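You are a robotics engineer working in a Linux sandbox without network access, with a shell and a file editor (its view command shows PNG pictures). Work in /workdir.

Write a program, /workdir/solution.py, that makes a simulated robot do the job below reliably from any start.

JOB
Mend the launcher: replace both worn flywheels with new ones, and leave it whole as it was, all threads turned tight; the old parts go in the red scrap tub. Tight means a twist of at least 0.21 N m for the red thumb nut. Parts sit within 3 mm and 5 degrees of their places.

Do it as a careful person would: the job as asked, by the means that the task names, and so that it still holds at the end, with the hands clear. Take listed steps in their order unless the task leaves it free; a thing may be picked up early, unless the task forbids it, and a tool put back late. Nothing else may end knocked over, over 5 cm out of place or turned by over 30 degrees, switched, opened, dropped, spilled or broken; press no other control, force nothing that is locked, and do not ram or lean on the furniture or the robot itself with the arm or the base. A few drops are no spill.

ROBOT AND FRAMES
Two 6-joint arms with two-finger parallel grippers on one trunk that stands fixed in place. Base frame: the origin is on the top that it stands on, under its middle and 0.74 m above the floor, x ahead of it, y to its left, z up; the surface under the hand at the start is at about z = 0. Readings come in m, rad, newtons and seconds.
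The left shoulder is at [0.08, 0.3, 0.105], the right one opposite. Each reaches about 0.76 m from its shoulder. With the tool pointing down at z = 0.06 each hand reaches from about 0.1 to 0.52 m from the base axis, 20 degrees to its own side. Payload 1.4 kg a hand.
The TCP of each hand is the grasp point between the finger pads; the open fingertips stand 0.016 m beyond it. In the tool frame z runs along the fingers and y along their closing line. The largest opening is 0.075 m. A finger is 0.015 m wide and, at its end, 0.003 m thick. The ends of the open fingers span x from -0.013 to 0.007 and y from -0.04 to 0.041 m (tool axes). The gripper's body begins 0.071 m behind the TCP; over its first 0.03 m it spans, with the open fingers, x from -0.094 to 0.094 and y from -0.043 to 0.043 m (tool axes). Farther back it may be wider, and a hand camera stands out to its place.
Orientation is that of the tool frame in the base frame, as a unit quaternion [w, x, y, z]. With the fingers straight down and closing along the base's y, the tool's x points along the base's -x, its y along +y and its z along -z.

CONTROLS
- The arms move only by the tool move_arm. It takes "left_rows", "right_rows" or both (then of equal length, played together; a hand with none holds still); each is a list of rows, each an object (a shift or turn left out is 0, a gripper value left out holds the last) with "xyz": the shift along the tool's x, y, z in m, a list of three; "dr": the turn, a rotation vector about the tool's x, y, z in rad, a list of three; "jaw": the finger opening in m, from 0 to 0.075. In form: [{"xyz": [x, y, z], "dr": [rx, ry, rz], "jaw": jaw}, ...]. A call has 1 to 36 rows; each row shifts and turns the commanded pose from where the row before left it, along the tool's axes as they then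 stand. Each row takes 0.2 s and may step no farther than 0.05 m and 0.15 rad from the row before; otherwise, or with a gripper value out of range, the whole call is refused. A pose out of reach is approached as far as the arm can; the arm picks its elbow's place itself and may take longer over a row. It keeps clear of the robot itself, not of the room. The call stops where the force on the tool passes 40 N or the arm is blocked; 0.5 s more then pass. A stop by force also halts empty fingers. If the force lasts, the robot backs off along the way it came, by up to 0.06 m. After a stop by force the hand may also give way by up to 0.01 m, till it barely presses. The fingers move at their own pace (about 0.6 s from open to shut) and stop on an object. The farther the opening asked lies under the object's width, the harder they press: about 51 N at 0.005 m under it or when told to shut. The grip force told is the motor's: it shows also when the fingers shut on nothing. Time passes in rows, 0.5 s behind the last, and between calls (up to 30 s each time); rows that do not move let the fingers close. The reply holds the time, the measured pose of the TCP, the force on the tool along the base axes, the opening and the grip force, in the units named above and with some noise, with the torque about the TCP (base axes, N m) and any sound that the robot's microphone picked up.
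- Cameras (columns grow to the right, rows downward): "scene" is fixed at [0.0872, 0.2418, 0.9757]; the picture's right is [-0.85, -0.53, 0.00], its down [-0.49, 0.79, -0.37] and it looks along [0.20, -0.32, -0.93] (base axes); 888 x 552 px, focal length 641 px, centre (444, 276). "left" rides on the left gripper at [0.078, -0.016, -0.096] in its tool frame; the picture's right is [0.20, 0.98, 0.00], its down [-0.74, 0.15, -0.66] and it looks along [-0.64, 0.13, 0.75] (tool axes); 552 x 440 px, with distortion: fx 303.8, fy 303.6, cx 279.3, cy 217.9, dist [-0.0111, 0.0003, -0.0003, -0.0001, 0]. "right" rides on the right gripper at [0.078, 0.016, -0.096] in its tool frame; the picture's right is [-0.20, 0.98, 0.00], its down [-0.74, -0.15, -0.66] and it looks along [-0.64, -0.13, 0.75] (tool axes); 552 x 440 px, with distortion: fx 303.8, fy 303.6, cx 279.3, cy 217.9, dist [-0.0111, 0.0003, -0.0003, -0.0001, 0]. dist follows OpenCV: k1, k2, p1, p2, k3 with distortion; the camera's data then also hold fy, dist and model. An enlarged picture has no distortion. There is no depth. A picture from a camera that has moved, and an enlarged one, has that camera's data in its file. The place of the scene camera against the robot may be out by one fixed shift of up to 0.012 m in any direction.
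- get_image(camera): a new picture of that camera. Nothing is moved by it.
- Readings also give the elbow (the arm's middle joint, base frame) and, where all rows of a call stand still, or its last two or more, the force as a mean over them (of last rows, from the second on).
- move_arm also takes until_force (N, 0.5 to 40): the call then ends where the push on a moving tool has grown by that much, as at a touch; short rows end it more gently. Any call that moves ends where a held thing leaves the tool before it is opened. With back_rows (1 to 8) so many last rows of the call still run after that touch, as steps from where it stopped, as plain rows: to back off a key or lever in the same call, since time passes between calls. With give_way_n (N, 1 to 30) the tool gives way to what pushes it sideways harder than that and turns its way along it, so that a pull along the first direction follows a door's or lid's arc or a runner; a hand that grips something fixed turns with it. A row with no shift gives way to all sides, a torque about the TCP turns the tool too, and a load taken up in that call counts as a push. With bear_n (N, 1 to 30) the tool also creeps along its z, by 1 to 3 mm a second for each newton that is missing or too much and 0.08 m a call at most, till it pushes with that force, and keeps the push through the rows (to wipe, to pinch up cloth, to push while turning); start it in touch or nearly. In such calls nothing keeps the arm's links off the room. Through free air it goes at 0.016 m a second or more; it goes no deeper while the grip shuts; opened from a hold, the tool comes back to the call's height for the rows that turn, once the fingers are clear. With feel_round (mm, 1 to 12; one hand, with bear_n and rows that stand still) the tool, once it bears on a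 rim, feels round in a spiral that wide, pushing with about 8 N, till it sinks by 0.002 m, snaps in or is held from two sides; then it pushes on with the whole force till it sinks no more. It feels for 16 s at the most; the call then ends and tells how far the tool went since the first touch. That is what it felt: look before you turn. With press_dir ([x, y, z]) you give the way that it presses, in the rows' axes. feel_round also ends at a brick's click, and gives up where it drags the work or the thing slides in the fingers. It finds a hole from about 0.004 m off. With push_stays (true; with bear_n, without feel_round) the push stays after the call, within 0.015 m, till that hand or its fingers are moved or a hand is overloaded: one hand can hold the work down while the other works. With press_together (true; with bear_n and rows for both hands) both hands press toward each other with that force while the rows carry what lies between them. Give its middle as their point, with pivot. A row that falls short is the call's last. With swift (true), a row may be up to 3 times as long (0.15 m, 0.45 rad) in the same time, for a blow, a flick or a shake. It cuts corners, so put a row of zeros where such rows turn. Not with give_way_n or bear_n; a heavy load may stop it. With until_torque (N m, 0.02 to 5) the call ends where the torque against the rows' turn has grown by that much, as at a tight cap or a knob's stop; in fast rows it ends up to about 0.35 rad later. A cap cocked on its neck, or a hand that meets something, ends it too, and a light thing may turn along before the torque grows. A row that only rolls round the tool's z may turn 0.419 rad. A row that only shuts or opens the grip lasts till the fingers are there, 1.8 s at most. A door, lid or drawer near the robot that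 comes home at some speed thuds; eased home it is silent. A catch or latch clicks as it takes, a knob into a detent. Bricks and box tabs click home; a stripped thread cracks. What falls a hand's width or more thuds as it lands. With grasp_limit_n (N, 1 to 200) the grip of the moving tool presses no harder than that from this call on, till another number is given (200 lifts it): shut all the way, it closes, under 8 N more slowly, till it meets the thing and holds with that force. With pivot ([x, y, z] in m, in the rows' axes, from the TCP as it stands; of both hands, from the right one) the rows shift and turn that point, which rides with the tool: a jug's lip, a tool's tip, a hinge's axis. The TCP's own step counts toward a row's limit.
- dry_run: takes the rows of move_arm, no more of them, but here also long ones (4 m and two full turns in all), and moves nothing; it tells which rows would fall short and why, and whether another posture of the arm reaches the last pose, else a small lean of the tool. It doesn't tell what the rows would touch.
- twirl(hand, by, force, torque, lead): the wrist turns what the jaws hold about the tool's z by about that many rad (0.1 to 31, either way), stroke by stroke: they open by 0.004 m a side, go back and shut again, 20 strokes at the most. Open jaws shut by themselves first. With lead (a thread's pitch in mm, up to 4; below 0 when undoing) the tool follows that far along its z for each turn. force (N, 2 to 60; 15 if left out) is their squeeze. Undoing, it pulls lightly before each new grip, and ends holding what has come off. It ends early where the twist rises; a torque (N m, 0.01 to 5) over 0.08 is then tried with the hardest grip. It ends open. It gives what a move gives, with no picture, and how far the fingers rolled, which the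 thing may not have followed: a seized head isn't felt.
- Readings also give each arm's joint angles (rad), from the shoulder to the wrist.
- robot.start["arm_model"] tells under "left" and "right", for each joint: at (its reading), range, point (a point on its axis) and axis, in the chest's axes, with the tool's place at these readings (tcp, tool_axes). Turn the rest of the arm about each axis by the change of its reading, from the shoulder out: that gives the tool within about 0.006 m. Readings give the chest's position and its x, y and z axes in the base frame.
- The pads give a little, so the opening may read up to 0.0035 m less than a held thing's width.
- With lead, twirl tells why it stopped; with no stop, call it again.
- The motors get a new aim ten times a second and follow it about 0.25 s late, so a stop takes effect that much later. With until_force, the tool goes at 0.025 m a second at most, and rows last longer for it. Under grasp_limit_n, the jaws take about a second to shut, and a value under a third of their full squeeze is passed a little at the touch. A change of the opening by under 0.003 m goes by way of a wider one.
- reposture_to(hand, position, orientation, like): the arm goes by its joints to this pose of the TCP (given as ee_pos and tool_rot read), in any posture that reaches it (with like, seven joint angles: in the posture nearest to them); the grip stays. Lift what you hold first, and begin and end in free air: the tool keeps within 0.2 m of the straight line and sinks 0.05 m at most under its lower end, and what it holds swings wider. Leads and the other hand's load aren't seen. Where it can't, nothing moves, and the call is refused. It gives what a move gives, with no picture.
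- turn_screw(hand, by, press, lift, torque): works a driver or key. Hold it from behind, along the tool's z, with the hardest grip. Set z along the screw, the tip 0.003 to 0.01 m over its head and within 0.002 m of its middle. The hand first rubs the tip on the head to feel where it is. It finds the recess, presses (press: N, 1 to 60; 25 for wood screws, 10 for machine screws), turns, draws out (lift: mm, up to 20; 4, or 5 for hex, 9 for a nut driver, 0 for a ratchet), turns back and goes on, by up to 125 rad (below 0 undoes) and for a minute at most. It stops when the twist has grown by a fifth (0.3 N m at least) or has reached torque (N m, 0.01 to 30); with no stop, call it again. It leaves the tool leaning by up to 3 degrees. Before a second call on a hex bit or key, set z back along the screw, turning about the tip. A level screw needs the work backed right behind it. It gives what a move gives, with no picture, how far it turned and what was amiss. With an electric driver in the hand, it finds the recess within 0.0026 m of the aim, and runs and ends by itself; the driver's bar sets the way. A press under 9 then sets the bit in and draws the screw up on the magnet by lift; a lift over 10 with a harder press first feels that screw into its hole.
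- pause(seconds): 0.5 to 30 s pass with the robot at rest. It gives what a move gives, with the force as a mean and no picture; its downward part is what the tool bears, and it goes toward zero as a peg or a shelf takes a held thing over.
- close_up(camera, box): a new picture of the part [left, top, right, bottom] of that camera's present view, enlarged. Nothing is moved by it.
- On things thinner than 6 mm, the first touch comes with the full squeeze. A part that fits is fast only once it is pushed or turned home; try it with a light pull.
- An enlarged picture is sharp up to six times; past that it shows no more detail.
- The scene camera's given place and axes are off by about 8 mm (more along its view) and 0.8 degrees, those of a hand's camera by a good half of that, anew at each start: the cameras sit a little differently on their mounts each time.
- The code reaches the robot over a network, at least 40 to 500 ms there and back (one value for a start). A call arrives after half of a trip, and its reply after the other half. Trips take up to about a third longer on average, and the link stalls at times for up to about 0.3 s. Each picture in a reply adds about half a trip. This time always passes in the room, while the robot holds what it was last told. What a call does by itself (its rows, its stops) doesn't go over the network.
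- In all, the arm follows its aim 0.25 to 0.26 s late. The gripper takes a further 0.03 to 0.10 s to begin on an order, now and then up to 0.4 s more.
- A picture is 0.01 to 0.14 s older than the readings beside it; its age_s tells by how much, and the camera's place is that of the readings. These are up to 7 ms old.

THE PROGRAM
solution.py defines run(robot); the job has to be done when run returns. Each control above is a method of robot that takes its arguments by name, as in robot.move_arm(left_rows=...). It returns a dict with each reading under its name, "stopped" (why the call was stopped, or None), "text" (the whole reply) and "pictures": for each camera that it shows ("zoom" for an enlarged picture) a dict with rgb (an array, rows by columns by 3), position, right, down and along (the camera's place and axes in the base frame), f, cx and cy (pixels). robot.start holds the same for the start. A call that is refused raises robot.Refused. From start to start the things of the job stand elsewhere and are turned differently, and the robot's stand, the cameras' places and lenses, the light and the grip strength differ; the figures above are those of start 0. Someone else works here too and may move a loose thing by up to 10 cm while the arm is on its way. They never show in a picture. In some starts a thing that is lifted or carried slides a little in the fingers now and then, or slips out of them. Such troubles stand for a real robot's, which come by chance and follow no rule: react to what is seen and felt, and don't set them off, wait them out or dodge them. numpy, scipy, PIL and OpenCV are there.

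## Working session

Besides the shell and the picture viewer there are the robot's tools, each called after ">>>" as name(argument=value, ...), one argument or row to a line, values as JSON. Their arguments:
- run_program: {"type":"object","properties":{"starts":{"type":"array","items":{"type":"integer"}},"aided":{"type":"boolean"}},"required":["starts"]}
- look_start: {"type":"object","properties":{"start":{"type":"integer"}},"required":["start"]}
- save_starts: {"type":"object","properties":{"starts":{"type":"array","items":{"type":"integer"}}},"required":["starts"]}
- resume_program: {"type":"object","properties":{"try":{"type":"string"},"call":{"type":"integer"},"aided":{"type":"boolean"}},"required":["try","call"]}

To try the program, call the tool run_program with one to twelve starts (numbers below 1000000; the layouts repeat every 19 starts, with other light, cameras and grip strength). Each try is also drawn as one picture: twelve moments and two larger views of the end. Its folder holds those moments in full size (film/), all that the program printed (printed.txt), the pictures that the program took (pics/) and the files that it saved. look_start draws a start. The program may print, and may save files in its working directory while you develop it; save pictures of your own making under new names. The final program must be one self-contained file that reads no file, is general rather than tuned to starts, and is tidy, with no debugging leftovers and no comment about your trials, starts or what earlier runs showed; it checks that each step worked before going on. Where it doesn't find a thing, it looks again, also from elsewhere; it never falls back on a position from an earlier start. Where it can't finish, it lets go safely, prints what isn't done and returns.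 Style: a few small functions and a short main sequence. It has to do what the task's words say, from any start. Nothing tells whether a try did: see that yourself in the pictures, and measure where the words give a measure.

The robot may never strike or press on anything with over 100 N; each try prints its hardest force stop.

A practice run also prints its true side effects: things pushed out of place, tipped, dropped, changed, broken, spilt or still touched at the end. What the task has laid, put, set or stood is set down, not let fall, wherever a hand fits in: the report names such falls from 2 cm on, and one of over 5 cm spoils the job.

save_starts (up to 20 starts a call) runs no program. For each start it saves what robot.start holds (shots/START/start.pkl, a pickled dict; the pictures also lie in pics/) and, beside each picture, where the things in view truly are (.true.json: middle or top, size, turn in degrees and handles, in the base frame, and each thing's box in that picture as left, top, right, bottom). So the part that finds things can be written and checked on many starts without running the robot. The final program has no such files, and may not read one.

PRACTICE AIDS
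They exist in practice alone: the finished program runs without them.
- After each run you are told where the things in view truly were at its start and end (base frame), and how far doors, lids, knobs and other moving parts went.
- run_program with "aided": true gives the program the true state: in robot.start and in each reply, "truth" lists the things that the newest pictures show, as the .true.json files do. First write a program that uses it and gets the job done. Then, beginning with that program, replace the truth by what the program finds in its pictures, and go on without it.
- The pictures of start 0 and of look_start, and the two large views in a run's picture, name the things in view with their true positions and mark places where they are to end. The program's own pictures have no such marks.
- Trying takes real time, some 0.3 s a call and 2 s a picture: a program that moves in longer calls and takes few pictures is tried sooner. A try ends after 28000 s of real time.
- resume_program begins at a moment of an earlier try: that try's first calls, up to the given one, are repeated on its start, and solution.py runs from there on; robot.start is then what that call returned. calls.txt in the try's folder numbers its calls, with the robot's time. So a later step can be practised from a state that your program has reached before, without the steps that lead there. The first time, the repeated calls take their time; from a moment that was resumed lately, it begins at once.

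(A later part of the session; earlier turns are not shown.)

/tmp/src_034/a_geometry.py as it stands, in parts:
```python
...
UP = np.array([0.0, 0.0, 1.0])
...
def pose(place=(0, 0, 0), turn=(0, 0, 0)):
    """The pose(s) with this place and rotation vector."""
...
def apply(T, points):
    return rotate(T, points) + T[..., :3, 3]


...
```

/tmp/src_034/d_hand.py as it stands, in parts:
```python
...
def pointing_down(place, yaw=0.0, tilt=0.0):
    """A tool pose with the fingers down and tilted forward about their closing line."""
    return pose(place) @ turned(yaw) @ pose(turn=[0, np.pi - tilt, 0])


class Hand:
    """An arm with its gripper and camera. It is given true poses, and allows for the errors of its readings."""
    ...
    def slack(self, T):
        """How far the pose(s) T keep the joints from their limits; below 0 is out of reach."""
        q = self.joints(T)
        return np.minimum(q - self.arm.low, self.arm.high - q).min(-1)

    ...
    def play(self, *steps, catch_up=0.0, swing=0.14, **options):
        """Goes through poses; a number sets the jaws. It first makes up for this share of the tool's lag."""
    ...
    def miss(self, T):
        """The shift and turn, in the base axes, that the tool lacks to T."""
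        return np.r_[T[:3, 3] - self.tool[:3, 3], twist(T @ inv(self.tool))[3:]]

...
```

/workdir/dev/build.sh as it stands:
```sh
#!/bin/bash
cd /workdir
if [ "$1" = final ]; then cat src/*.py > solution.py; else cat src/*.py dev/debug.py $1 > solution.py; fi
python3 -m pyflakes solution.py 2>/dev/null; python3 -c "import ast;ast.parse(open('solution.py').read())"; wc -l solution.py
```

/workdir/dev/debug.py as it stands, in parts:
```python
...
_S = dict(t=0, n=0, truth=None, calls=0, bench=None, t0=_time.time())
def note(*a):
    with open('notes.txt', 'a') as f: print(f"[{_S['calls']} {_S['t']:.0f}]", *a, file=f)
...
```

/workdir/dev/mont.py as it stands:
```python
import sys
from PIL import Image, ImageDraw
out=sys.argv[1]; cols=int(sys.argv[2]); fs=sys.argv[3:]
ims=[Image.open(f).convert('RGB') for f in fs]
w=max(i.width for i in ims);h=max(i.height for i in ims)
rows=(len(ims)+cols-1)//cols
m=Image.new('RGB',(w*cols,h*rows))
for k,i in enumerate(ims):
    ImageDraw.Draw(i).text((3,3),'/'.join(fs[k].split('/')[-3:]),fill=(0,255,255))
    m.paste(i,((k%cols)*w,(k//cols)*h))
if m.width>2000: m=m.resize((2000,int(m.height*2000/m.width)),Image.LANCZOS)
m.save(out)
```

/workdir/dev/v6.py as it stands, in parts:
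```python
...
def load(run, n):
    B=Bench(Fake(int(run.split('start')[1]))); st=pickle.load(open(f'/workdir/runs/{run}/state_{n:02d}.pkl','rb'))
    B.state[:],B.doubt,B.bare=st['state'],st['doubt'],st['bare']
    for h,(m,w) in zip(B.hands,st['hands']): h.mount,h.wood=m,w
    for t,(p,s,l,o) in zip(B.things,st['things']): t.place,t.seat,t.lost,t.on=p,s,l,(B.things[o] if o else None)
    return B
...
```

```bash
cd /workdir; R=runs/034_start100/pics; python3 dev/mont.py /tmp/a.png 3 $R/074_right.png $R/123_right.png $R/158_right.png $R/174_right.png $R/177_right.png $R/183_right.png $R/404_right.png $R/412_right.png $R/424_right.png; sed -n 58,112p runs/034_start100/calls.txt | tr '\n' ';'; cat $R/123_right.json | head -c 600; ls runs/034_start109/pics | grep png | tr '\n' ' '
```

```text
58 122.8 s move_arm;59 127.3 s move_arm;60 127.5 s get_image;61 129.1 s move_arm;62 130.7 s move_arm;63 132.5 s move_arm;64 134.2 s move_arm;65 136.2 s move_arm;66 139.2 s move_arm;67 142.0 s move_arm;68 144.6 s move_arm;69 147.4 s move_arm;70 150.2 s move_arm;71 153.1 s move_arm;72 155.7 s move_arm;73 158.5 s move_arm;74 161.5 s move_arm;75 164.3 s move_arm;76 167.1 s move_arm;77 170.0 s move_arm;78 172.9 s move_arm;79 176.2 s move_arm;80 179.0 s move_arm;81 181.8 s move_arm;82 184.7 s move_arm;83 187.5 s move_arm;84 190.3 s move_arm;85 193.1 s move_arm;86 196.0 s move_arm;87 198.8 s move_arm;88 201.7 s move_arm;89 204.7 s move_arm;90 207.5 s move_arm;91 210.4 s move_arm;92 213.2 s move_arm;93 216.1 s move_arm;94 218.9 s move_arm;95 221.7 s move_arm;96 222.7 s move_arm;97 223.6 s move_arm;98 230.1 s move_arm;99 230.2 s get_image;100 231.5 s move_arm;101 232.9 s move_arm;102 237.0 s move_arm;103 237.8 s move_arm;104 240.6 s move_arm;105 240.7 s get_image;106 242.7 s move_arm;107 242.8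 s get_image;108 244.8 s move_arm;109 244.9 s get_image;110 246.7 s move_arm;111 246.8 s get_image;112 249.0 s move_arm;{"position": [0.0897, -0.069, 0.176], "right": [0.5331, 0.8436, 0.065], "down": [0.5606, -0.4097, 0.7195], "along": [0.6336, -0.3471, -0.6914], "f": 303.8, "cx": 279.3, "cy": 217.9, "fy": 303.6, "dist": [-0.0111, 0.0003, -0.0003, -0.0001, 0], "model": "radial", "age_s": 0.088}000_left.png 000_right.png 000_scene.png 006_left.png 009_left.png 011_left.png 013_left.png 016_left.png 018_left.png 021_left.png 023_left.png 025_left.png 030_right.png 033_right.png 035_right.png 037_right.png 040_right.png 043_right.png 045_right.png 047_right.png 050_right.png 055_left.png 057_left.png 060_left.png 064_right.png 066_right.png 069_right.png 074_right.png 133_right.png 140_right.png 144_left.png 189_left.png 195_left.png 198_left.png 207_left.png 213_left.png 215_left.png 217_left.png 219_left.png 221_left.png 223_left.png 225_left.png 227_left.png 229_left.png 234_right.png 236_right.png 238_right.png 240_right.png 242_right.png 244_right.png 246_right.png 248_right.png 250_right.png 256_left.png 259_left.png 264_left.png 271_left.png 276_right.png 288_right.png 295_right.png 298_right.png 308_right.png 314_right.png 318_left.png 321_left.png 329_left.png 338_left.png 341_left.png 346_left.png 352_left.png 356_left.png 363_left.png 373_left.png 377_left.png 381_left.png 386_left.png 388_left.png 390_left.png 395_left.png 403_left.png 405_left.png 407_left.png 409_left.png 411_left.png 413_left.png 415_left.png 417_left.png 419_left.png 423_right.png 425_right.png 427_right.png 429_right.png 432_right.png 434_right.png 436_right.png 438_right.png 440_right.png 445_left.png 448_left.png 453_left.png 455_left.png 457_left.png 466_left.png 471_left.png 476_right.png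 479_right.png 486_right.png 494_right.png 497_right.png 558_right.png 562_left.png 566_left.png 571_left.png 581_left.png 584_left.png 634_left.png 
```

View /tmp/a.png

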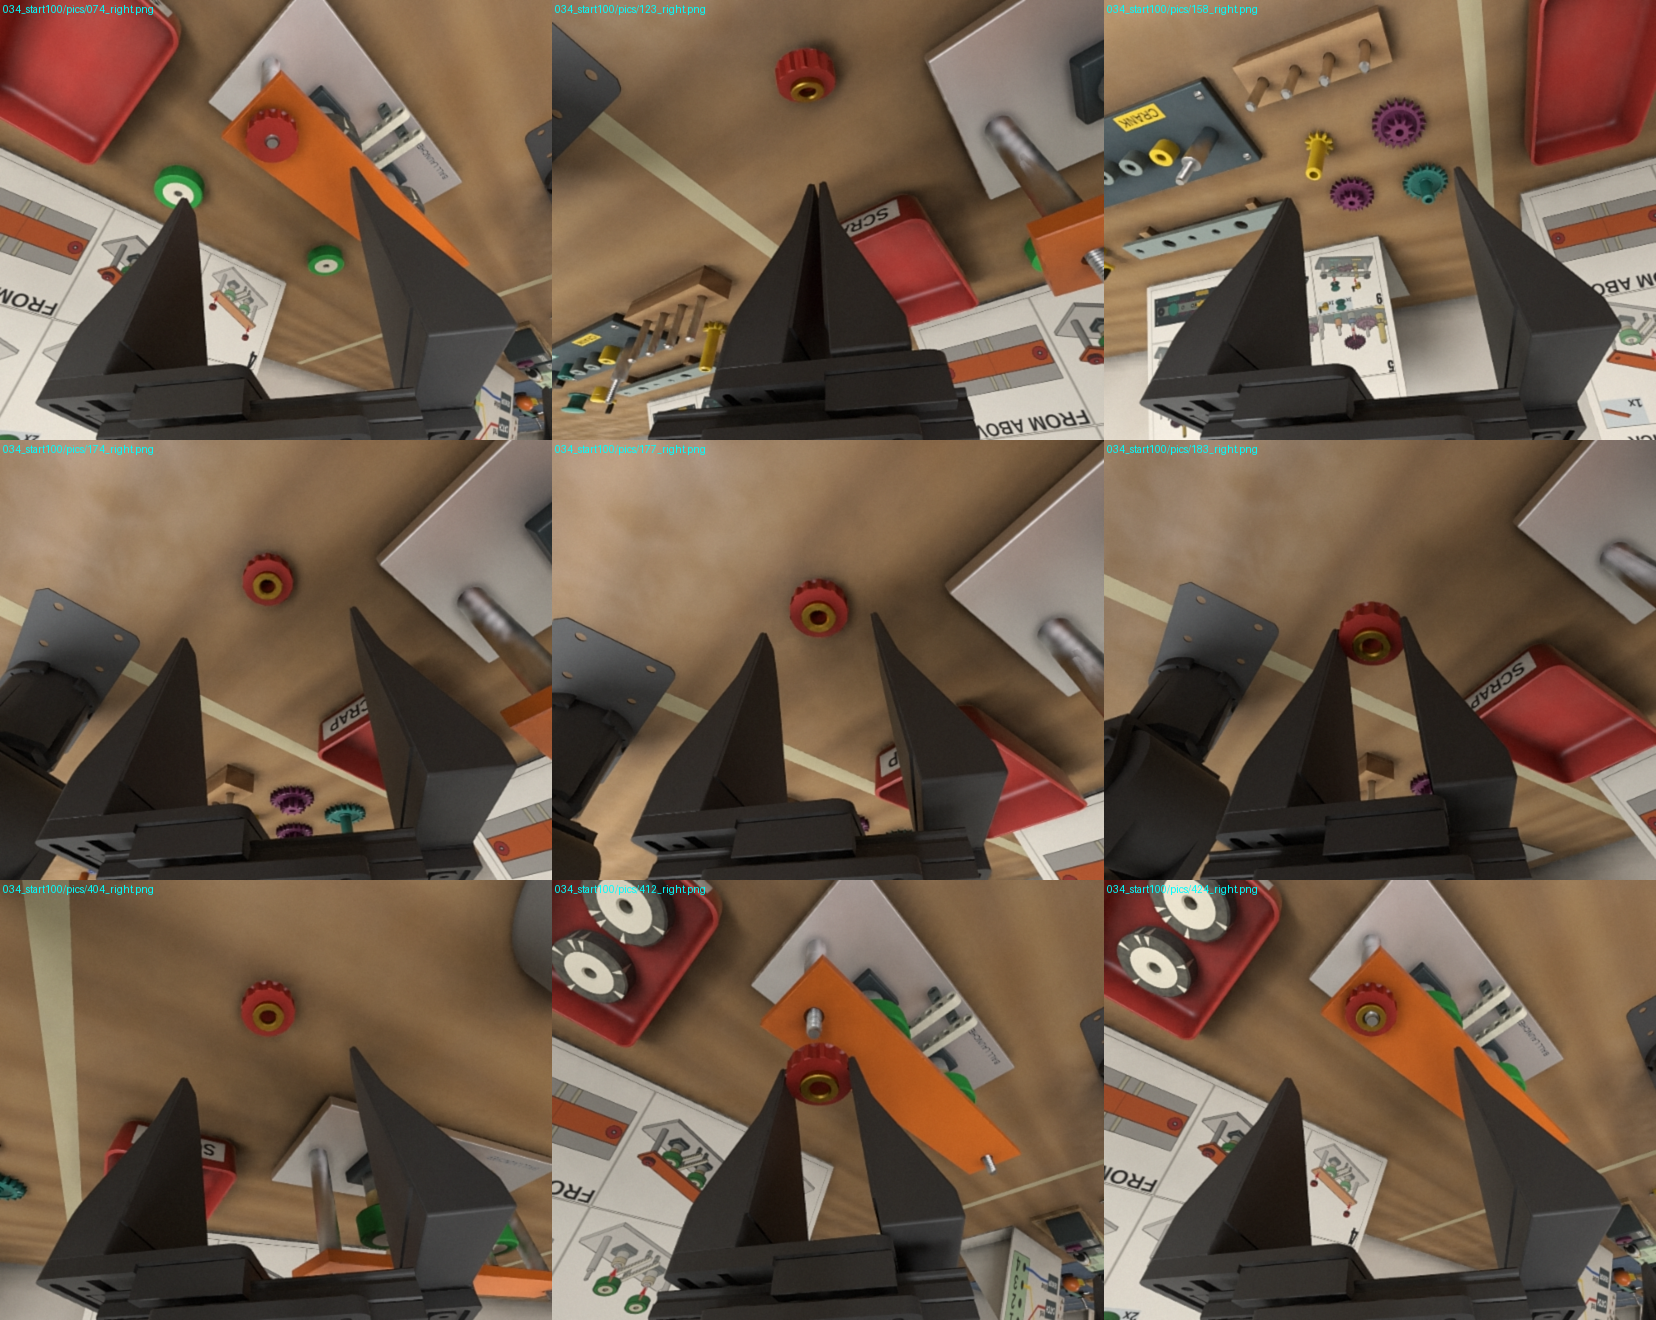

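```bash
cd /workdir; R=runs/034_start109/pics; python3 dev/mont.py /tmp/a.png 4 $R/198_left.png $R/207_left.png $R/256_left.png $R/377_left.png $R/381_left.png $R/386_left.png $R/388_left.png $R/390_left.png $R/395_left.png $R/445_left.png $R/448_left.png $R/457_left.png; ls runs/034_start105/pics | grep png | tr '\n' ' '; ls runs | grep -E '^03[0-2]' | tr '\n' ' '; grep -hE 'DROP' runs/03[012]*/notes.txt | grep -v guard | cut -c1-260 | head -40
```

```text
000_left.png 000_right.png 000_scene.png 006_left.png 009_left.png 011_left.png 013_left.png 016_left.png 019_left.png 021_left.png 023_left.png 026_left.png 031_right.png 034_right.png 036_right.png 038_right.png 041_right.png 044_right.png 046_right.png 049_right.png 051_right.png 056_left.png 058_left.png 061_left.png 065_right.png 067_right.png 070_right.png 075_right.png 138_right.png 145_right.png 150_left.png 206_left.png 212_left.png 215_left.png 217_left.png 226_left.png 232_left.png 237_right.png 249_left.png 251_left.png 253_left.png 255_left.png 257_left.png 259_left.png 261_left.png 263_left.png 265_left.png 270_right.png 272_right.png 274_right.png 276_right.png 278_right.png 280_right.png 282_right.png 284_right.png 286_right.png 291_right.png 294_right.png 300_right.png 307_right.png 310_right.png 320_right.png 327_right.png 330_right.png 333_right.png 338_right.png 348_right.png 353_left.png 356_left.png 362_left.png 377_left.png 380_left.png 383_left.png 389_left.png 391_left.png 393_left.png 398_left.png 403_left.png 405_left.png 410_right.png 413_right.png 421_right.png 432_right.png 435_right.png 493_right.png 497_left.png 500_left.png 506_left.png 513_left.png 516_left.png 573_left.png 030_start16 031_start16 032_start20 032_start22 032_start23 032_start26 032_start28 032_start29 032_start30 032_start31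 032_start32 032_start35 032_start36 032_start38 [110 274] !! DROP thumb nut from [ 392. -415.  189.] <launc [ 383. -303.   62.] -81.0 0> <red t [ 366. -194.  115.] -81.0 0> <red t [ 292. -442.    7.] -35.0 0>
[105 290] !! DROP thumb nut from [152. -91. 210.] <launc [228.  75.  62.] -87.0 0> <red t [222. 185. 115.] -87.0 0> <red t [195.  35.  20.] -27.0 180>
[253 657] !! DROP worn flywheel from [282. -31. 148.] <launc [235.  -4.  62.] -104.0 0> <worn  [283. -30.  55.] -114.0 0> <worn  [ 293. -247.   14.] 131.0 0>
[352 741] !! DROP new flywheel from [410. 342.  94.] <launc [260.  84.  62.] -58.0 0> <new f [402. 337.  10.] -6.0 0> <new f [233. 127.  69.] -104.0 0>
[517 1033] !! DROP thumb nut from [329. -10. 146.] <launc [260.  84.  62.] -58.0 0> <red t [318.  -9. 123.] 87.0 0>
[237 497] !! DROP new flywheel from [242. -50. 149.] <launc [228. -12.  62.] -107.0 0> <new f [ 232. -109.   39.] -144.0 90> <new f [203. 217.  10.] 124.0 0>
[116 318] !! DROP thumb nut from [292. -26.  35.] <launc [374.  71.  62.] -73.0 0> <red t [342. 177. 115.] -73.0 0> <red t [298. -29.   7.] -31.0 0>
[221 538] !! DROP thumb nut from [325. 168. 189.] <launc [375.  72.  62.] -74.0 0> <red t [329. 168. 115.] 110.0 0> <red t [273. -22.   7.] -44.0 0>
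[156 424] !! DROP thumb nut from [209. -30. 227.] <launc [300. -75.  62.] -31.0 0> <red t [206. -18. 122.] 61.0 0> <red t [ 344. -222.    7.] 53.0 0>
[332 762] !! DROP new flywheel from [258. -53. 118.] <launc [300. -76.  62.] -31.0 0> <new f [255. -47.  98.] -162.0 16> <new f [ 343. -102.   69.] 95.0 0>
[224 535] !! DROP new flywheel from [308. 141. 136.] <launc [335.  87.  62.] -64.0 0> <new f [445. 170.  26.] -60.0 90> <new f [319. 297.  10.] 101.0 0>
[350 744] !! DROP worn flywheel from [322. -31. 167.] <launc [248.  88.  62.] -71.0 0> <worn  [317. -33.  21.] -155.0 28> <worn  [ 299. -143.   14.] 171.0 0>
[251 661] !! DROP worn flywheel from [208.  41. 149.] <launc [213.  90.  62.] -98.0 0> <worn  [220. 140.  69.] -98.0 0> <worn  [205.  39.  97.] -92.0 12>
```

View /tmp/a.png

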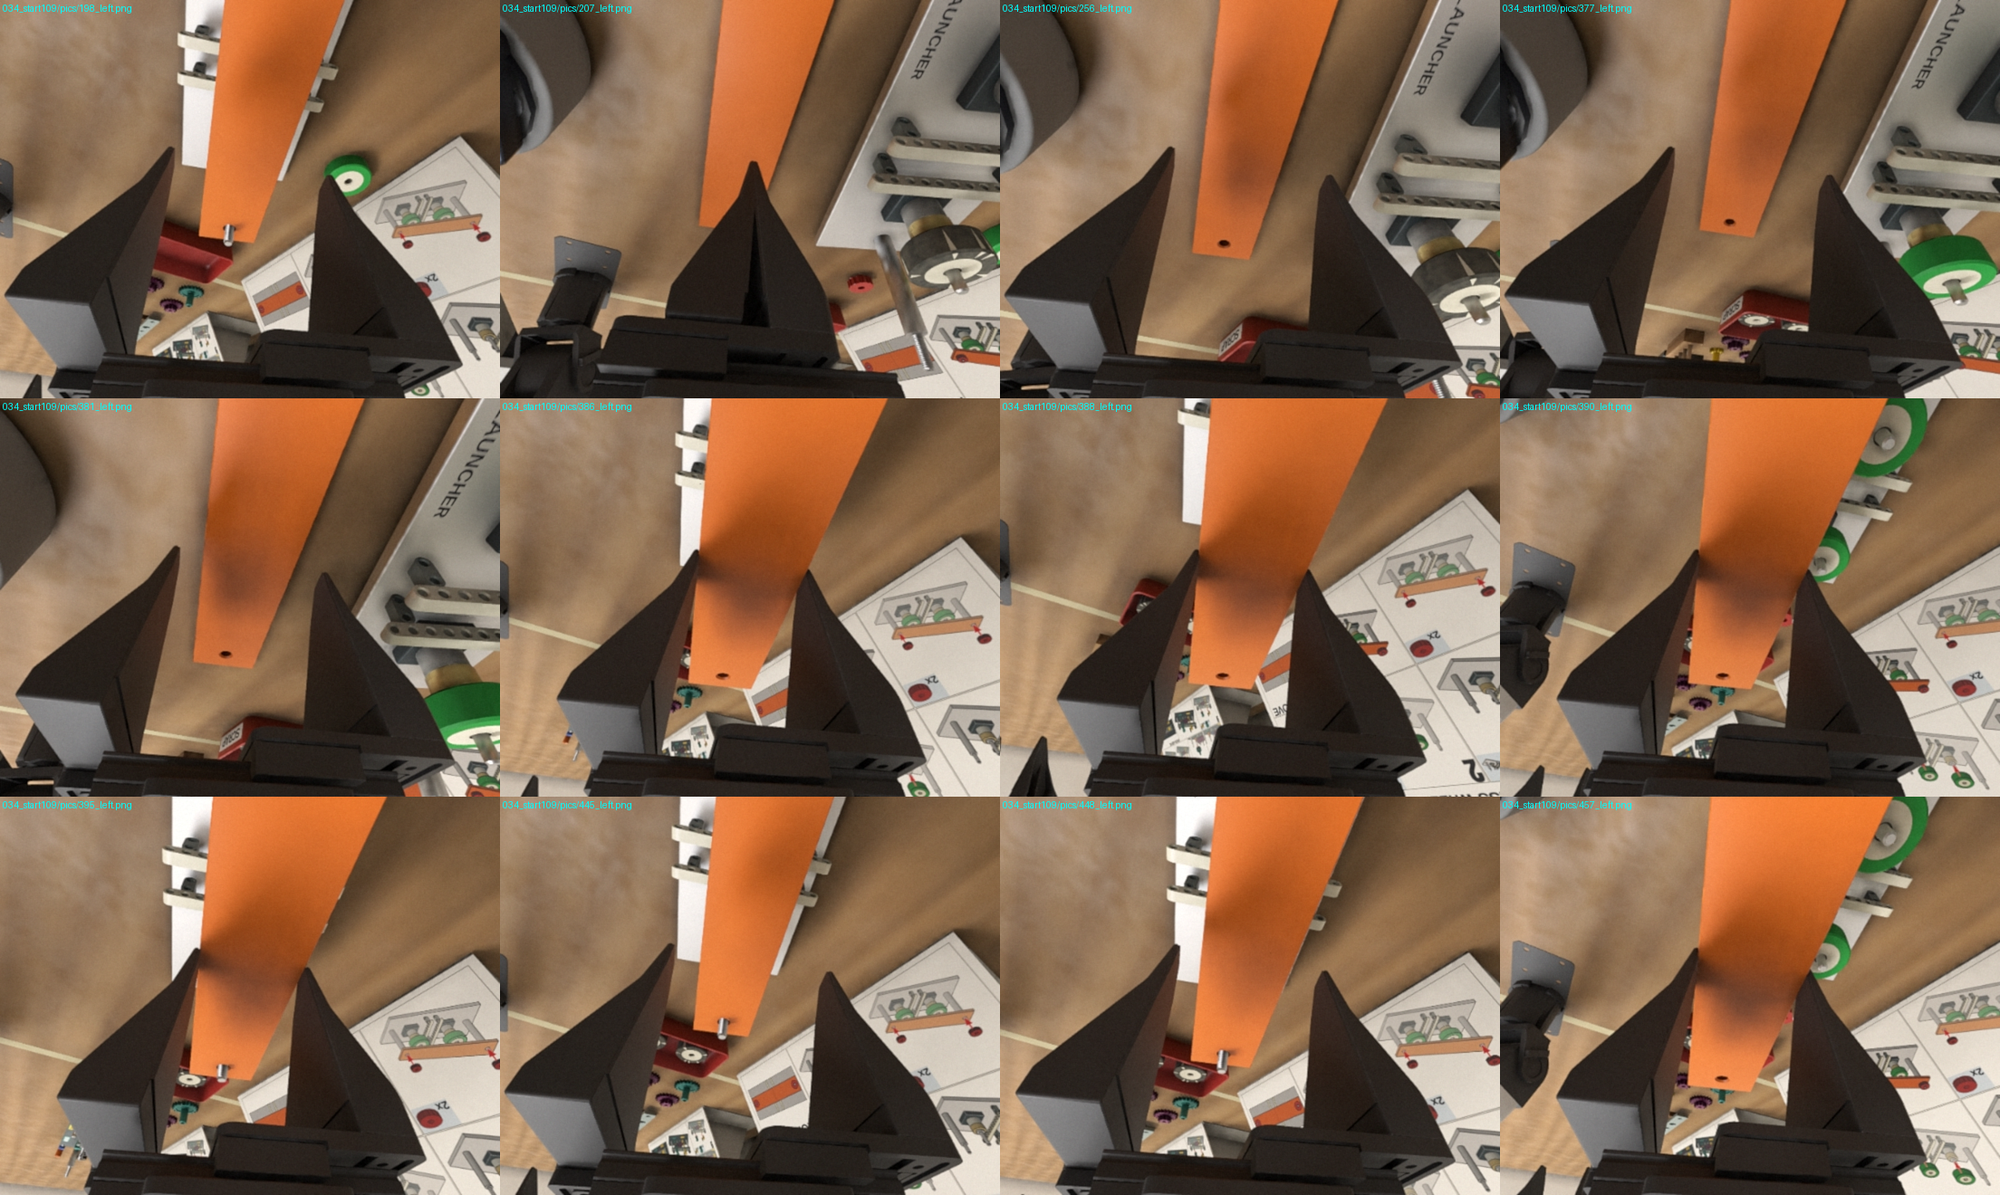

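```bash
cd /workdir; cat dev/v6.py dev/v7.py exp/drops.py; grep -E 'DROP' runs/03[012]*/notes.txt | grep -E ' (90|180)>' | cut -c1-200; grep -h 'turn_tight done\|screw done' runs/029*/notes.txt runs/032*/notes.txt | grep -v unscrew | awk '{print $3,$5,$6,$7}' | tr '\n' ';' | cut -c1-3000
```

```text
exec(open('/workdir/dev/base.py').read())
def load(run, n):
    B=Bench(Fake(int(run.split('start')[1]))); st=pickle.load(open(f'/workdir/runs/{run}/state_{n:02d}.pkl','rb'))
    B.state[:],B.doubt,B.bare=st['state'],st['doubt'],st['bare']
    for h,(m,w) in zip(B.hands,st['hands']): h.mount,h.wood=m,w
    for t,(p,s,l,o) in zip(B.things,st['things']): t.place,t.seat,t.lost,t.on=p,s,l,(B.things[o] if o else None)
    return B
def tilt(T): return np.degrees(np.arccos(min(1,T[2,2])))
if __name__=='__main__':
  for run,n,c0,c1,p,yaw in (('032_start20',3,187,230,(319,58,5),83),('032_start36',3,175,218,(250,200,-2),48),('032_start38',3,174,217,(343,76,-2),81),('032_start22',3,235,278,(386,-305,99),97)):
    B=load(run,n);S=shots(run);print(run)
    P=pose(np.array(p)/1000,np.radians(yaw)*UP)
    for c,s in S.items():
        if c0<c<=c1:
            H=B.hands[s['side']=='right'];v=H.view(s['shot']);cam=H.camera(v);T=inv(cam)@P
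            f=v.fit(GUARD.parts,T,B.LOOSE);a=v.fit(GUARD.parts,T,B.ASKEW,reaches=(30,30,20,20,10,5,3))
            if f.shown>20:
                Q=cam@a.pose; sd=np.sqrt(np.diag(inv(inv(B.ASKEW)+0.3*a.weight)))
                print(c,f'{f.good}/{f.shown} t{tilt(cam@f.pose):.0f} | {a.good}/{a.shown}',(Q[:3,3]*1000).round(),np.degrees(twist(inv(upright(Q))@Q)[3:5]).round(1),'sd',np.degrees(sd[3:5]).round(1))
exec(open('/workdir/dev/v6.py').read().split("if __name__")[0])
import re
for run in sys.argv[1:]:
    L=open(f'/workdir/runs/{run}/notes.txt').read().split('\n');S=shots(run);n=0;drop=None
    for l in L:
        m=re.search(r'MOVE (\d+)',l)
        if m:n=int(m[1])
        if 'DROP' in l: drop=l
        if 'FIND' in l and drop:
            c0,c1=int(drop[1:].split()[0]),int(l[1:].split()[0]);B=load(run,n)
            th=([None]+B.nuts+[B.guard]+B.worn+B.new+[B.guard]+B.nuts)[n]
            p=np.array(re.search(r'from \[(.*?)\]',drop)[1].split(),float)/1000
            th.on=None;th.place=pose(p*[1,1,0]);th.lost=True
            V=[B.hands[s['side']=='right'].view(s['shot']) for c,s in S.items() if c0<c<=c1];t0=time.time()
            r=B.find(V,th)
            try: pl=plan(B,th,table_spots(B,th))[0].side if r else ''
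            except Trouble as e: pl='NO GRIP'
            tr=[re.sub(r'[\s.]+',' ',t) for t in re.findall(r'<(.*?)>',drop)[1:]]
            print(run[9:],th.name,r,(th.place[:3,3]*1000).round(),round(tilt(th.place)),th.on and 'ON',pl,'|',tr,round(time.time()-t0),flush=True);drop=None
import random as _rnd
_R = _rnd.Random(); _D = dict(left=None, n=0, per={})
_PROB = dict(guard=0.75, other=0.2)
def _arm_drop(r, pre, bench, hand, thing, hold):
    k = _D['per'].get(_S['n'], 0)
    _D['left'] = None
    if k < (2 if thing.kind is GUARD else 1) and _R.random() < _PROB['guard' if thing.kind is GUARD else 'other']:
        _D['left'] = _R.uniform(0, 4) if _R.random() < 0.5 and bench.launcher.place is not None and apart(hand.tool, bench.launcher.place) < 0.12 else _R.uniform(0, 32)
_wrap(None, 'pick', _arm_drop)
_play0 = Hand.play
def _play_drop(hand, *steps, **k):
    if hand.load is not None and _D['left'] is not None and not any(np.isscalar(s) for s in steps):
        if _D['left'] < len(steps):
            n = int(_D['left']); _D['left'] = None; _D['per'][_S['n']] = _D['per'].get(_S['n'], 0) + 1
            if n: _play0(hand, *steps[:n], **k)
            _play0(hand, min(OPEN, hand.opening + 0.012)); _play0(hand, hand.tool, hand.tool, hand.tool, hand.tool); hand.robot.get_image(camera='scene')
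            note('!! DROP', hand.load.name, 'from', _mm(hand.tool).round(), _truth(hand.load.name, 'launcher b'))
            hand.opening = 0.06 if hand.load.kind is not NUT else 0.045
            raise Stopped('induced drop')
        _D['left'] -= len(steps)
    return _play0(hand, *steps, **k)
Hand.play = _play_drop
_wrap(Bench, 'find', lambda r, pre, b, v, t: note('!! FIND', t.name, r, t.place is not None and (_mm(t.place).round(), round(np.degrees(heading(t.place))), round(np.degrees(np.arccos(min(1, t.place[2, 2])))), t.on and t.on.name)) if _S['n'] > 1 else None)
runs/032_start23/notes.txt:[105 290] !! DROP thumb nut from [152. -91. 210.] <launc [228.  75.  62.] -87.0 0> <red t [222. 185. 115.] -87.0 0> <red t [195.  35.  20.] -27.0 180>
runs/032_start29/notes.txt:[237 497] !! DROP new flywheel from [242. -50. 149.] <launc [228. -12.  62.] -107.0 0> <new f [ 232. -109.   39.] -144.0 90> <new f [203. 217.  10.] 124.0 0>
runs/032_start32/notes.txt:[224 535] !! DROP new flywheel from [308. 141. 136.] <launc [335.  87.  62.] -64.0 0> <new f [445. 170.  26.] -60.0 90> <new f [319. 297.  10.] 101.0 0>
turn_tight True turns -0.7;screw turns -0.7 ;turn_tight True turns 0.5;screw turns 0.5 ;turn_tight True turns -0.4;screw turns -0.4 ;turn_tight True turns -0.9;screw turns -0.9 ;turn_tight True turns -0.2;screw turns -0.2 ;turn_tight True turns -1.2;screw turns -1.2 ;turn_tight True turns -0.5;screw turns -0.5 ;turn_tight True turns -1.0;screw turns -1.0 ;turn_tight True turns 0.1;screw turns 0.1 ;turn_tight True turns -0.4;screw turns -0.4 ;turn_tight True turns 0.4;screw turns 0.4 ;turn_tight True turns -0.3;screw turns -0.3 ;turn_tight True turns -0.1;screw turns -0.1 ;turn_tight True turns -0.6;screw turns -0.6 ;turn_tight True turns -0.8;screw turns -0.8 ;turn_tight True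 turns -0.4;screw turns -0.4 ;turn_tight True turns -0.1;screw turns -0.1 ;turn_tight True turns -0.8;screw turns -0.8 ;turn_tight True turns 0.4;screw turns 0.4 ;turn_tight True turns 0.4;screw turns 0.4 ;turn_tight True turns 0.3;screw turns 0.3 ;turn_tight True turns -0.5;screw turns -0.5 ;turn_tight True turns -0.0;screw turns -0.0 ;turn_tight True turns -0.5;screw turns -0.5 ;turn_tight True turns -0.6;screw turns -0.6 ;turn_tight True turns -0.4;screw turns -0.4 ;turn_tight True turns -0.8;screw turns -0.8 ;turn_tight True turns 0.4;screw turns 0.4 ;turn_tight True turns -0.3;screw turns -0.3 ;turn_tight True turns -0.4;screw turns -0.4 ;turn_tight True turns 0.4;screw turns 0.4 ;turn_tight True turns -0.6;screw turns -0.6 ;
```

```bash
cd /workdir; cat dev/base.py; for r in 032_start23 032_start29 032_start32; do echo $r; grep -E '!!|MOVE' runs/$r/notes.txt | cut -c1-190 | tail -14; done; grep -c 'turn_tight done False' runs/02[5-9]*/notes.txt runs/03[23]*/notes.txt | grep -v ':0'
```

```text
import pickle,sys,time,glob
for f in sorted(glob.glob('/workdir/src/*.py')): exec(compile(open(f).read(),f,'exec'))
np.set_printoptions(precision=3,suppress=True,linewidth=200)
def draw(view,T,parts,im=None):
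    if im is None:
        im=view.image.astype(np.uint8);im[view.hidden>0]=im[view.hidden>0]//2+np.uint8([0,0,50])
    hidden=view.hidden.copy()
    for p in parts:
        e,u,n=view.outline(apply(T,p.points),hidden);view.cover(hidden,apply(T,p.points))
        ok=np.zeros(len(u),bool)
        if p.inside and len(u):
            w,ok=view.borders(p,u,n,3);ok&=np.linalg.norm(w-u,axis=1)<1.2
        for a,o in zip(u,ok): cv2.circle(im,tuple(np.rint(a*16).astype(int).tolist()),12,((0,255,255) if o else (255,255,0)) if p.inside else (0,0,255),-1,cv2.LINE_AA,4)
    return im
class Fake:
    def __init__(s,n): s.start=pickle.load(open(f'/workdir/shots/{n%19}/start.pkl','rb'))
def grid(ims,cols,path='/tmp/a.png'):
    ims=list(ims)
    while len(ims)%cols: ims.append(ims[0]*0)
    cv2.imwrite(path,np.vstack([np.hstack(ims[i:i+cols]) for i in range(0,len(ims),cols)])[...,::-1])
def shots(run):
    out=[]
    with open(f'/workdir/runs/{run}/shots.pkl','rb') as f:
        while True:
            try: out.append(pickle.load(f))
            except EOFError: return {s['call']:s for s in out}
PAL=dict(orange=(255,150,0),red=(220,0,0),green=(0,200,0),wood=(150,110,60),light=(255,255,255),dark=(30,30,90))
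def classes(view):
    im=np.zeros(view.image.shape,np.uint8)
    for k,c in PAL.items():
        if k in view.colours: im[view.colours[k]]=c
    return im
032_start23
[148 366] !! Trying again: no hand can take the thumb nut there.
[188 441] !! FIND thumb nut True (array([198.,  39.,   1.]), 0, 0, None)
[188 441] !! Trying again: no hand can take the thumb nut there.
[228 516] !! FIND thumb nut True (array([197.,  40.,   1.]), 0, 0, None)
[228 516] !! Trying again: no hand can take the thumb nut there.
[268 592] !! FIND thumb nut True (array([198.,  39.,   1.]), 0, 0, None)
[268 592] !! Trying again: no hand can take the thumb nut there.
[308 670] !! FIND thumb nut True (array([197.,  38.,   1.]), 0, 0, None)
[308 670] !! Trying again: no hand can take the thumb nut there.
[348 748] !! FIND thumb nut True (array([198.,  40.,   1.]), 0, 0, None)
[348 748] !! Trying again: no hand can take the thumb nut there.
[388 822] !! FIND thumb nut True (array([197.,  40.,   1.]), 0, 0, None)
[388 822] !! Trying again: no hand can take the thumb nut there.
[388 822] !! Stopping: every attempt with the thumb nut failed. Not done: set aside (thumb nut), set aside (thumb nut), set aside (guard), scrap (worn flywheel), scrap (worn flywheel), fit o
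032_start29
[291 580] !! Trying again: the new flywheel is not where it was.
[334 645] !! FIND new flywheel True (array([215., 179.,  20.]), 0, 0, None)
[345 667] !! Trying again: the new flywheel is not where it was.
[388 730] !! FIND new flywheel True (array([215., 180.,  20.]), 0, 0, None)
[399 753] !! Trying again: the new flywheel is not where it was.
[443 817] !! FIND new flywheel True (array([206., 189.,  18.]), 13, 0, None)
[454 840] !! Trying again: the new flywheel is not where it was.
[498 904] !! FIND new flywheel True (array([213., 188.,  18.]), 14, 0, None)
[509 925] !! Trying again: the new flywheel is not where it was.
[553 990] !! FIND new flywheel True (array([206., 187.,  18.]), 13, 0, None)
[564 1012] !! Trying again: the new flywheel is not where it was.
[608 1076] !! FIND new flywheel True (array([213., 189.,  18.]), 13, 0, None)
[619 1098] !! Trying again: the new flywheel is not where it was.
[621 1100] !! Stopping: every attempt with the new flywheel failed. Not done: fit on (new flywheel), fit on (new flywheel), fit on (guard), tighten (thumb nut), tighten (thumb nut)
032_start32
[481 940] !! FIND new flywheel True (array([426., 160.,  19.]), 180, 0, None)
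[492 962] !! Trying again: the new flywheel is not where it was.
[535 1030] !! FIND new flywheel False (array([426., 160.,  19.]), 180, 0, None)
[575 1091] !! FIND new flywheel False (array([426., 160.,  19.]), 180, 0, None)
[615 1156] !! FIND new flywheel True (array([449., 191.,  -0.]), -180, 0, None)
[626 1177] !! Trying again: the new flywheel is not where it was.
[669 1245] !! FIND new flywheel False (array([449., 191.,  -0.]), -180, 0, None)
[709 1307] !! FIND new flywheel False (array([449., 191.,  -0.]), -180, 0, None)
[749 1371] !! FIND new flywheel True (array([425., 159.,  20.]), 180, 0, None)
[760 1392] !! Trying again: the new flywheel is not where it was.
[803 1461] !! FIND new flywheel False (array([425., 159.,  20.]), 180, 0, None)
[843 1522] !! FIND new flywheel False (array([425., 159.,  20.]), 180, 0, None)
[883 1586] !! FIND new flywheel False (array([425., 159.,  20.]), 180, 0, None)
[883 1586] !! Stopping: the new flywheel is not to be found. Not done: fit on (new flywheel), fit on (new flywheel), fit on (guard), tighten (thumb nut), tighten (thumb nut)
```

```bash
cd /workdir; cat > exp/t2.py <<'EOF'
def _run(robot):
    hand = Hand(robot, 'left'); hand.play(0.03)
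    c = np.array([0.25, 0.45, 0.0]); az = np.arctan2(0.15, 0.17)
    hand.play(pointing_down(c + 0.12 * UP, az))
    hand.play(pointing_down(c + 0.12 * UP, az - 1.3))
    for tilt in (0, -0.7, -0.9, -1.05, -1.2, 0.7, 0.8, 0.9):
        P = lambda z: pointing_down(c + z * UP, az - 1.3, tilt) @ pose(-0.01 * UP)
        hand.play(P(0.08)); hand.play(P(0.05), P(0.05))
        if tilt in (-0.9, 0.7): robot.get_image(camera='scene'); robot.get_image(camera='left')
        for z in (0.04, 0.03, 0.02, 0.01, 0.0, -0.01):
            with suppress(Trouble): hand.play(P(z), P(z))
            g = apply(hand.tool, 0.01 * UP); L = _S['last']
            note('tilt', tilt, 'z', z, 'got', round(g[2] * 1000, 1), 'slack', hand.slack(P(z)).round(2), L['left_contact_force'], L['left_moment'], np.degrees(hand.miss(P(z))[3:]).round(1))
        hand.play(P(0.08))
EOF
dev/build.sh exp/t2.py; python3 - <<'EOF'
import json
for n in (0,2,7,12):
    d=json.load(open(f'/workdir/shots/{n}/pics/000_scene.true.json')) if False else None
EOF
ls shots/2 shots/2/pics
```

```text
1510 solution.py
shots/2:
pics
start.pkl

shots/2/pics:
000_left.json
000_left.png
000_left.true.json
000_right.json
000_right.png
000_right.true.json
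000_scene.json
000_scene.png
000_scene.true.json
```

>>> run_program(
  starts=[7],
  aided=true,
)

```text
start 7: the program ran to its end; ended at 95 s after 79 calls; force stops 4, the hardest at 48 N; side effects: none; picture: runs/036_start7/film.png
truly, at the start (base frame, m): launcher base middle [0.235, -0.004, 0.062], turned -104.0 degrees; wheel guard middle [0.235, -0.004, 0.104], turned -104.0 degrees; new flywheel middle [0.386, -0.027, 0.01], turned 179.0 degrees; new flywheel middle [0.31, 0.218, 0.01], turned -174.0 degrees; red thumb nut middle [0.262, 0.102, 0.115], turned -104.0 degrees; red thumb nut middle [0.207, -0.111, 0.115], turned -104.0 degrees; worn flywheel middle [0.247, 0.045, 0.069], turned -104.0 degrees; worn flywheel middle [0.222, -0.054, 0.069], turned -104.0 degrees; red scrap tub top [0.332, -0.245, 0.004], turned -90.0 degrees; scrap tub middle [0.332, -0.245, 0.018], turned -90.0 degrees; drum gear middle [0.422, -0.405, 0.018], turned -79.0 degrees; double gear middle [0.337, -0.415, 0.01], turned -73.0 degrees; steel axle middle [0.252, -0.42, 0.035], turned -90.0 degrees; steel axle middle [0.252, -0.45, 0.035], turned -90.0 degrees; double gear middle [0.412, -0.495, 0.01], turned -56.0 degrees; crank pinion middle [0.332, -0.5, 0.028], turned -90.0 degrees
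truly, at the end (base frame, m): launcher base middle [0.235, -0.004, 0.062], turned -104.0 degrees; wheel guard middle [0.235, -0.004, 0.104], turned -104.0 degrees; new flywheel middle [0.386, -0.027, 0.01], turned 179.0 degrees; new flywheel middle [0.31, 0.218, 0.01], turned -174.0 degrees; red thumb nut middle [0.262, 0.102, 0.115], turned -104.0 degrees; red thumb nut middle [0.207, -0.111, 0.115], turned -104.0 degrees; worn flywheel middle [0.247, 0.045, 0.069], turned -104.0 degrees; worn flywheel middle [0.222, -0.054, 0.069], turned -104.0 degrees; red scrap tub top [0.332, -0.245, 0.004], turned -90.0 degrees; scrap tub middle [0.332, -0.245, 0.018], turned -90.0 degrees; drum gear middle [0.422, -0.405, 0.018], turned -79.0 degrees; double gear middle [0.337, -0.415, 0.01], turned -73.0 degrees; steel axle middle [0.252, -0.42, 0.035], turned -90.0 degrees; steel axle middle [0.252, -0.45, 0.035], turned -90.0 degrees; double gear middle [0.412, -0.495, 0.01], turned -56.0 degrees; crank pinion middle [0.332, -0.5, 0.028], turned -90.0 degrees
```

```bash
cd /workdir; grep -E 'tilt|reply' runs/036_start7/notes.txt | cut -c1-170; ls runs/036_start7/film runs/036_start7/pics
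```

```text
[6 9] tilt 0 z 0.04 got 41.9 slack 0.46 [-0.2, 0.7, 0.7] [0.0, 0.01, -0.04] [-0.1  0.  -0.2]
[7 10] tilt 0 z 0.03 got 33.0 slack 0.5 [-0.7, 0.3, 0.9] [0.01, 0.03, 0.0] [-0.1  0.  -0.2]
[8 12] tilt 0 z 0.02 got 22.2 slack 0.55 [-1.5, -0.3, 0.2] [-0.03, 0.03, 0.01] [-0.2  0.2 -0.3]
[9 13] tilt 0 z 0.01 got 12.2 slack 0.59 [0.2, -0.4, 0.9] [-0.05, 0.02, -0.02] [-0.1  0.  -0.2]
[10 14] tilt 0 z 0.0 got 7.9 slack 0.63 [0.3, -0.7, 6.3] [-0.03, -0.05, -0.04] [-0.2  0.2 -0.2]
[11 15] tilt 0 z -0.01 got 7.2 slack 0.68 [0.5, 0.3, 14.3] [0.02, -0.18, -0.04] [-0.5  0.  -0.3]
[15 21] tilt -0.7 z 0.04 got 41.1 slack 0.15 [-3.1, -0.6, 0.1] [-0.05, 0.01, 0.01] [ 0.3  0.3 -0.2]
[16 22] tilt -0.7 z 0.03 got 32.0 slack 0.18 [-0.3, 0.7, 1.4] [-0.05, 0.02, -0.02] [ 0.2  0.6 -0.3]
[17 23] tilt -0.7 z 0.02 got 21.7 slack 0.22 [0.6, -0.2, 0.3] [-0.01, 0.03, -0.01] [ 0.2  0.4 -0.2]
[18 24] tilt -0.7 z 0.01 got 11.3 slack 0.25 [0.1, 0.2, -0.1] [-0.05, 0.01, -0.01] [ 0.2  0.3 -0.2]
[19 26] tilt -0.7 z 0.0 got 10.0 slack 0.29 [-0.4, 0.0, 6.1] [-0.35, -0.68, -0.02] [ 0.1  0.3 -0.2]
[20 27] tilt -0.7 z -0.01 got 9.7 slack 0.32 [-1.7, -1.1, 12.9] [-0.73, -1.13, -0.02] [-0.4  0.2 -0.1]
[22 30]       reply None left hand out of reach, approached as far as the arm can: row 2 (row 2: joint 4 at its end (1 is at the shoulder); short by 0.001 m and 0.087 rad
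[26 33] tilt -0.9 z 0.04 got 43.3 slack 0.02 [0.6, 1.2, 0.7] [-0.01, 0.02, 0.01] [-0.1 -0.6  0.3]
[27 34] tilt -0.9 z 0.03 got 33.8 slack 0.05 [-0.4, 0.1, 1.6] [-0.04, 0.04, -0.04] [-0.1 -0.6  0.3]
[28 35] tilt -0.9 z 0.02 got 32.4 slack 0.08 [1.4, 0.4, 5.9] [-0.43, -0.56, 0.18] [-0.3 -0.5  0.2]
[29 36] tilt -0.9 z 0.01 got 32.5 slack 0.11 [0.1, -0.1, 10.9] [-0.6, -0.87, 0.18] [-0.5 -1.   0.4]
[30 38] tilt -0.9 z 0.0 got 32.2 slack 0.14 [0.7, 0.1, 16.0] [-1.06, -1.37, 0.37] [-0.7 -1.2  0.5]
[31 39] tilt -0.9 z -0.01 got 32.6 slack 0.17 [1.3, -0.2, 19.4] [-1.19, -1.7, 0.26] [-1.2 -1.8  1.2]
[32 40]       reply None left hand out of reach, approached as far as the arm can: row 3 (row 3: joint 4 at its end (1 is at the shoulder); short by 0.018 m and 0.0 rad)
[33 41]       reply None left hand out of reach, approached as far as the arm can: row 1 (row 1: joint 4 at its end (1 is at the shoulder); short by 0.019 m and 0.14 rad)
[34 42]       reply None left hand out of reach, approached as far as the arm can: row 1 (row 1: joint 4 at its end (1 is at the shoulder); short by 0.01 m and 0.122 rad)
[35 43]       reply None left hand out of reach, approached as far as the arm can: row 1 (row 1: joint 4 at its end (1 is at the shoulder); short by 0.015 m and 0.105 rad
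[35 43] tilt -1.05 z 0.04 got 54.2 slack -0.08 [-1.5, -0.2, -0.1] [-0.01, -0.08, -0.01] [3.  5.2 0.4]
[36 44] tilt -1.05 z 0.03 got 40.5 slack -0.05 [-18.7, -1.6, 18.0] [-1.24, -3.54, -0.75] [1.8 2.3 1.5]
[37 46] tilt -1.05 z 0.02 got 39.4 slack -0.03 [-26.9, -3.9, 27.9] [-1.63, -5.16, -1.04] [1.8 2.1 1.5]
[38 47]       reply stopped in row 2 (left hand): the force on the tool passed its limit at 44 N (the readings are from after the stop); the commanded pose is now the mea
[38 47] tilt -1.05 z 0.01 got 41.5 slack -0.0 [0.3, 0.4, 3.9] [-0.32, -0.89, -0.09] [1.9 2.4 1.7]
[39 48]       reply stopped in row 2 (left hand): the force on the tool passed its limit at 48 N (the readings are from after the stop); the commanded pose is now the mea
[39 48] tilt -1.05 z 0.0 got 42.0 slack 0.03 [-0.5, -0.2, 3.6] [-0.32, -1.1, -0.18] [1.8 2.  2.2]
[40 49]       reply stopped in row 3 (left hand): the force on the tool passed its limit at 47 N (the readings are from after the stop); the commanded pose is now the mea
[40 49] tilt -1.05 z -0.01 got 42.4 slack 0.05 [0.1, -1.3, 3.8] [-0.34, -0.88, -0.24] [1.8 2.1 2.8]
[41 50]       reply None left hand out of reach, approached as far as the arm can: row 1 (row 1: joint 4 at its end (1 is at the shoulder); short by 0.029 m and 0.052 rad
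[42 51]       reply None left hand out of reach, approached as far as the arm can: row 1 (row 1: joint 4 at its end (1 is at the shoulder); short by 0.019 m and 0.105 rad
[43 52]       reply None left hand out of reach, approached as far as the arm can: row 1 (row 1: joint 4 at its end (1 is at the shoulder); short by 0.004 m and 0.105 rad
[44 53]       reply None left hand out of reach, approached as far as the arm can: row 1 (row 1: joint 4 at its end (1 is at the shoulder); short by 0.003 m and 0.087 rad
[44 53] tilt -1.2 z 0.04 got 43.0 slack -0.19 [-0.6, 0.8, 3.8] [-0.45, -0.93, -0.11] [5.9 9.3 2.4]
[45 54]       reply None left hand out of reach, approached as far as the arm can: row 1 (row 1: joint 4 at its end (1 is at the shoulder); short by 0.006 m and 0.087 rad
[45 54] tilt -1.2 z 0.03 got 42.8 slack -0.17 [0.5, 0.0, 3.9] [-0.41, -0.57, 0.07] [5.9 9.3 2.4]
[46 55]       reply None left hand out of reach, approached as far as the arm can: row 1 (row 1: joint 4 at its end (1 is at the shoulder); short by 0.01 m and 0.087 rad)
[46 55] tilt -1.2 z 0.02 got 42.6 slack -0.15 [-2.3, 0.5, 8.4] [-0.79, -1.33, -0.04] [5.7 9.4 2.4]
[47 56]       reply None left hand out of reach, approached as far as the arm can: row 1 (row 1: joint 4 at its end (1 is at the shoulder); short by 0.012 m and 0.07 rad)
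[47 56] tilt -1.2 z 0.01 got 42.2 slack -0.12 [-6.8, 0.3, 13.8] [-1.3, -2.23, -0.06] [5.6 9.3 2.5]
[48 57]       reply None left hand out of reach, approached as far as the arm can: row 1 (row 1: joint 4 at its end (1 is at the shoulder); short by 0.01 m and 0.052 rad)
[48 57] tilt -1.2 z 0.0 got 41.1 slack -0.1 [-17.3, -1.6, 28.1] [-2.44, -4.72, -0.44] [5.9 8.4 3.5]
[49 58]       reply stopped in row 2 (left hand): the force on the tool passed its limit at 47 N (the readings are from after the stop); the commanded pose is now the mea
[49 58] tilt -1.2 z -0.01 got 43.6 slack -0.08 [-4.8, -1.5, 7.7] [-0.6, -1.13, -0.14] [6.2 8.4 4.3]
[50 59]       reply None left hand out of reach, approached as far as the arm can: row 1 (row 1: joint 4 at its end (1 is at the shoulder); short by 0.015 m and 0.087 rad
[55 66] tilt 0.7 z 0.04 got 40.9 slack 0.4 [0.5, 0.8, 0.3] [0.02, 0.03, -0.03] [-1.3 -1.6 -1.2]
[56 67] tilt 0.7 z 0.03 got 30.4 slack 0.4 [0.0, 0.4, 0.9] [-0.03, 0.03, -0.05] [-1.1 -1.7 -1.1]
[57 68] tilt 0.7 z 0.02 got 20.4 slack 0.4 [0.1, 1.4, 1.5] [0.0, 0.08, 0.0] [-1.1 -1.7 -1.1]
[58 70] tilt 0.7 z 0.01 got 12.3 slack 0.4 [-2.0, 0.2, 3.9] [0.1, 0.08, -0.01] [-1.1 -1.7 -1.1]
[59 71] tilt 0.7 z 0.0 got 11.7 slack 0.4 [-3.1, -0.3, 11.3] [0.14, 0.01, 0.03] [-0.7 -1.3 -1.4]
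[60 72] tilt 0.7 z -0.01 got 10.8 slack 0.4 [-8.1, -0.6, 20.4] [0.18, -0.05, 0.09] [-0.2 -0.4 -2.2]
[64 77] tilt 0.8 z 0.04 got 40.2 slack 0.3 [1.0, -0.6, 0.8] [0.01, 0.04, 0.02] [-0.9 -1.5 -1.2]
[65 78] tilt 0.8 z 0.03 got 30.9 slack 0.3 [0.5, -0.2, 1.1] [-0.04, 0.04, -0.01] [-0.7 -1.5 -1.1]
[66 79] tilt 0.8 z 0.02 got 20.2 slack 0.3 [-0.1, -0.6, 1.1] [0.04, 0.03, 0.02] [-0.8 -1.5 -1.2]
[67 80] tilt 0.8 z 0.01 got 11.6 slack 0.3 [0.1, 0.1, 4.2] [0.08, 0.03, -0.01] [-0.6 -1.5 -1.1]
[68 82] tilt 0.8 z 0.0 got 11.1 slack 0.3 [-4.2, -1.7, 10.3] [0.08, -0.01, 0.04] [ 0.1 -0.7 -1.8]
[69 83] tilt 0.8 z -0.01 got 10.4 slack 0.3 [-8.4, 0.1, 20.4] [0.2, -0.07, 0.11] [ 0.8 -0.1 -2.4]
[73 88] tilt 0.9 z 0.04 got 39.1 slack 0.18 [0.6, -0.3, 1.1] [-0.03, 0.04, 0.02] [-0.8 -1.7 -1.2]
[74 89] tilt 0.9 z 0.03 got 29.3 slack 0.18 [0.1, 1.1, 0.1] [-0.01, 0.04, -0.02] [-0.9 -1.6 -1.2]
[75 90] tilt 0.9 z 0.02 got 19.6 slack 0.18 [0.2, 0.6, 0.2] [0.0, 0.04, 0.02] [-0.8 -1.6 -1.1]
[76 91] tilt 0.9 z 0.01 got 10.6 slack 0.18 [-0.4, -0.4, 3.1] [0.1, 0.03, -0.01] [-0.8 -1.5 -1.1]
[77 92] tilt 0.9 z 0.0 got 10.0 slack 0.18 [-4.0, -0.3, 10.7] [0.04, 0.02, 0.04] [-0.6 -0.9 -1.8]
[78 94] tilt 0.9 z -0.01 got 9.3 slack 0.18 [-9.2, 1.6, 18.6] [0.08, -0.08, 0.1] [ 0.6  0.1 -2.8]
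runs/036_start7/film:
00_0s.png
01_12s.png
02_18s.png
03_30s.png
04_36s.png
05_48s.png
06_53s.png
07_64s.png
08_70s.png
09_82s.png
10_87s.png
11_95s.png

runs/036_start7/pics:
000_left.json
000_left.png
000_right.json
000_right.png
000_scene.json
000_scene.png
029_scene.json
029_scene.png
030_left.json
030_left.png
064_scene.json
064_scene.png
065_left.json
065_left.png
```

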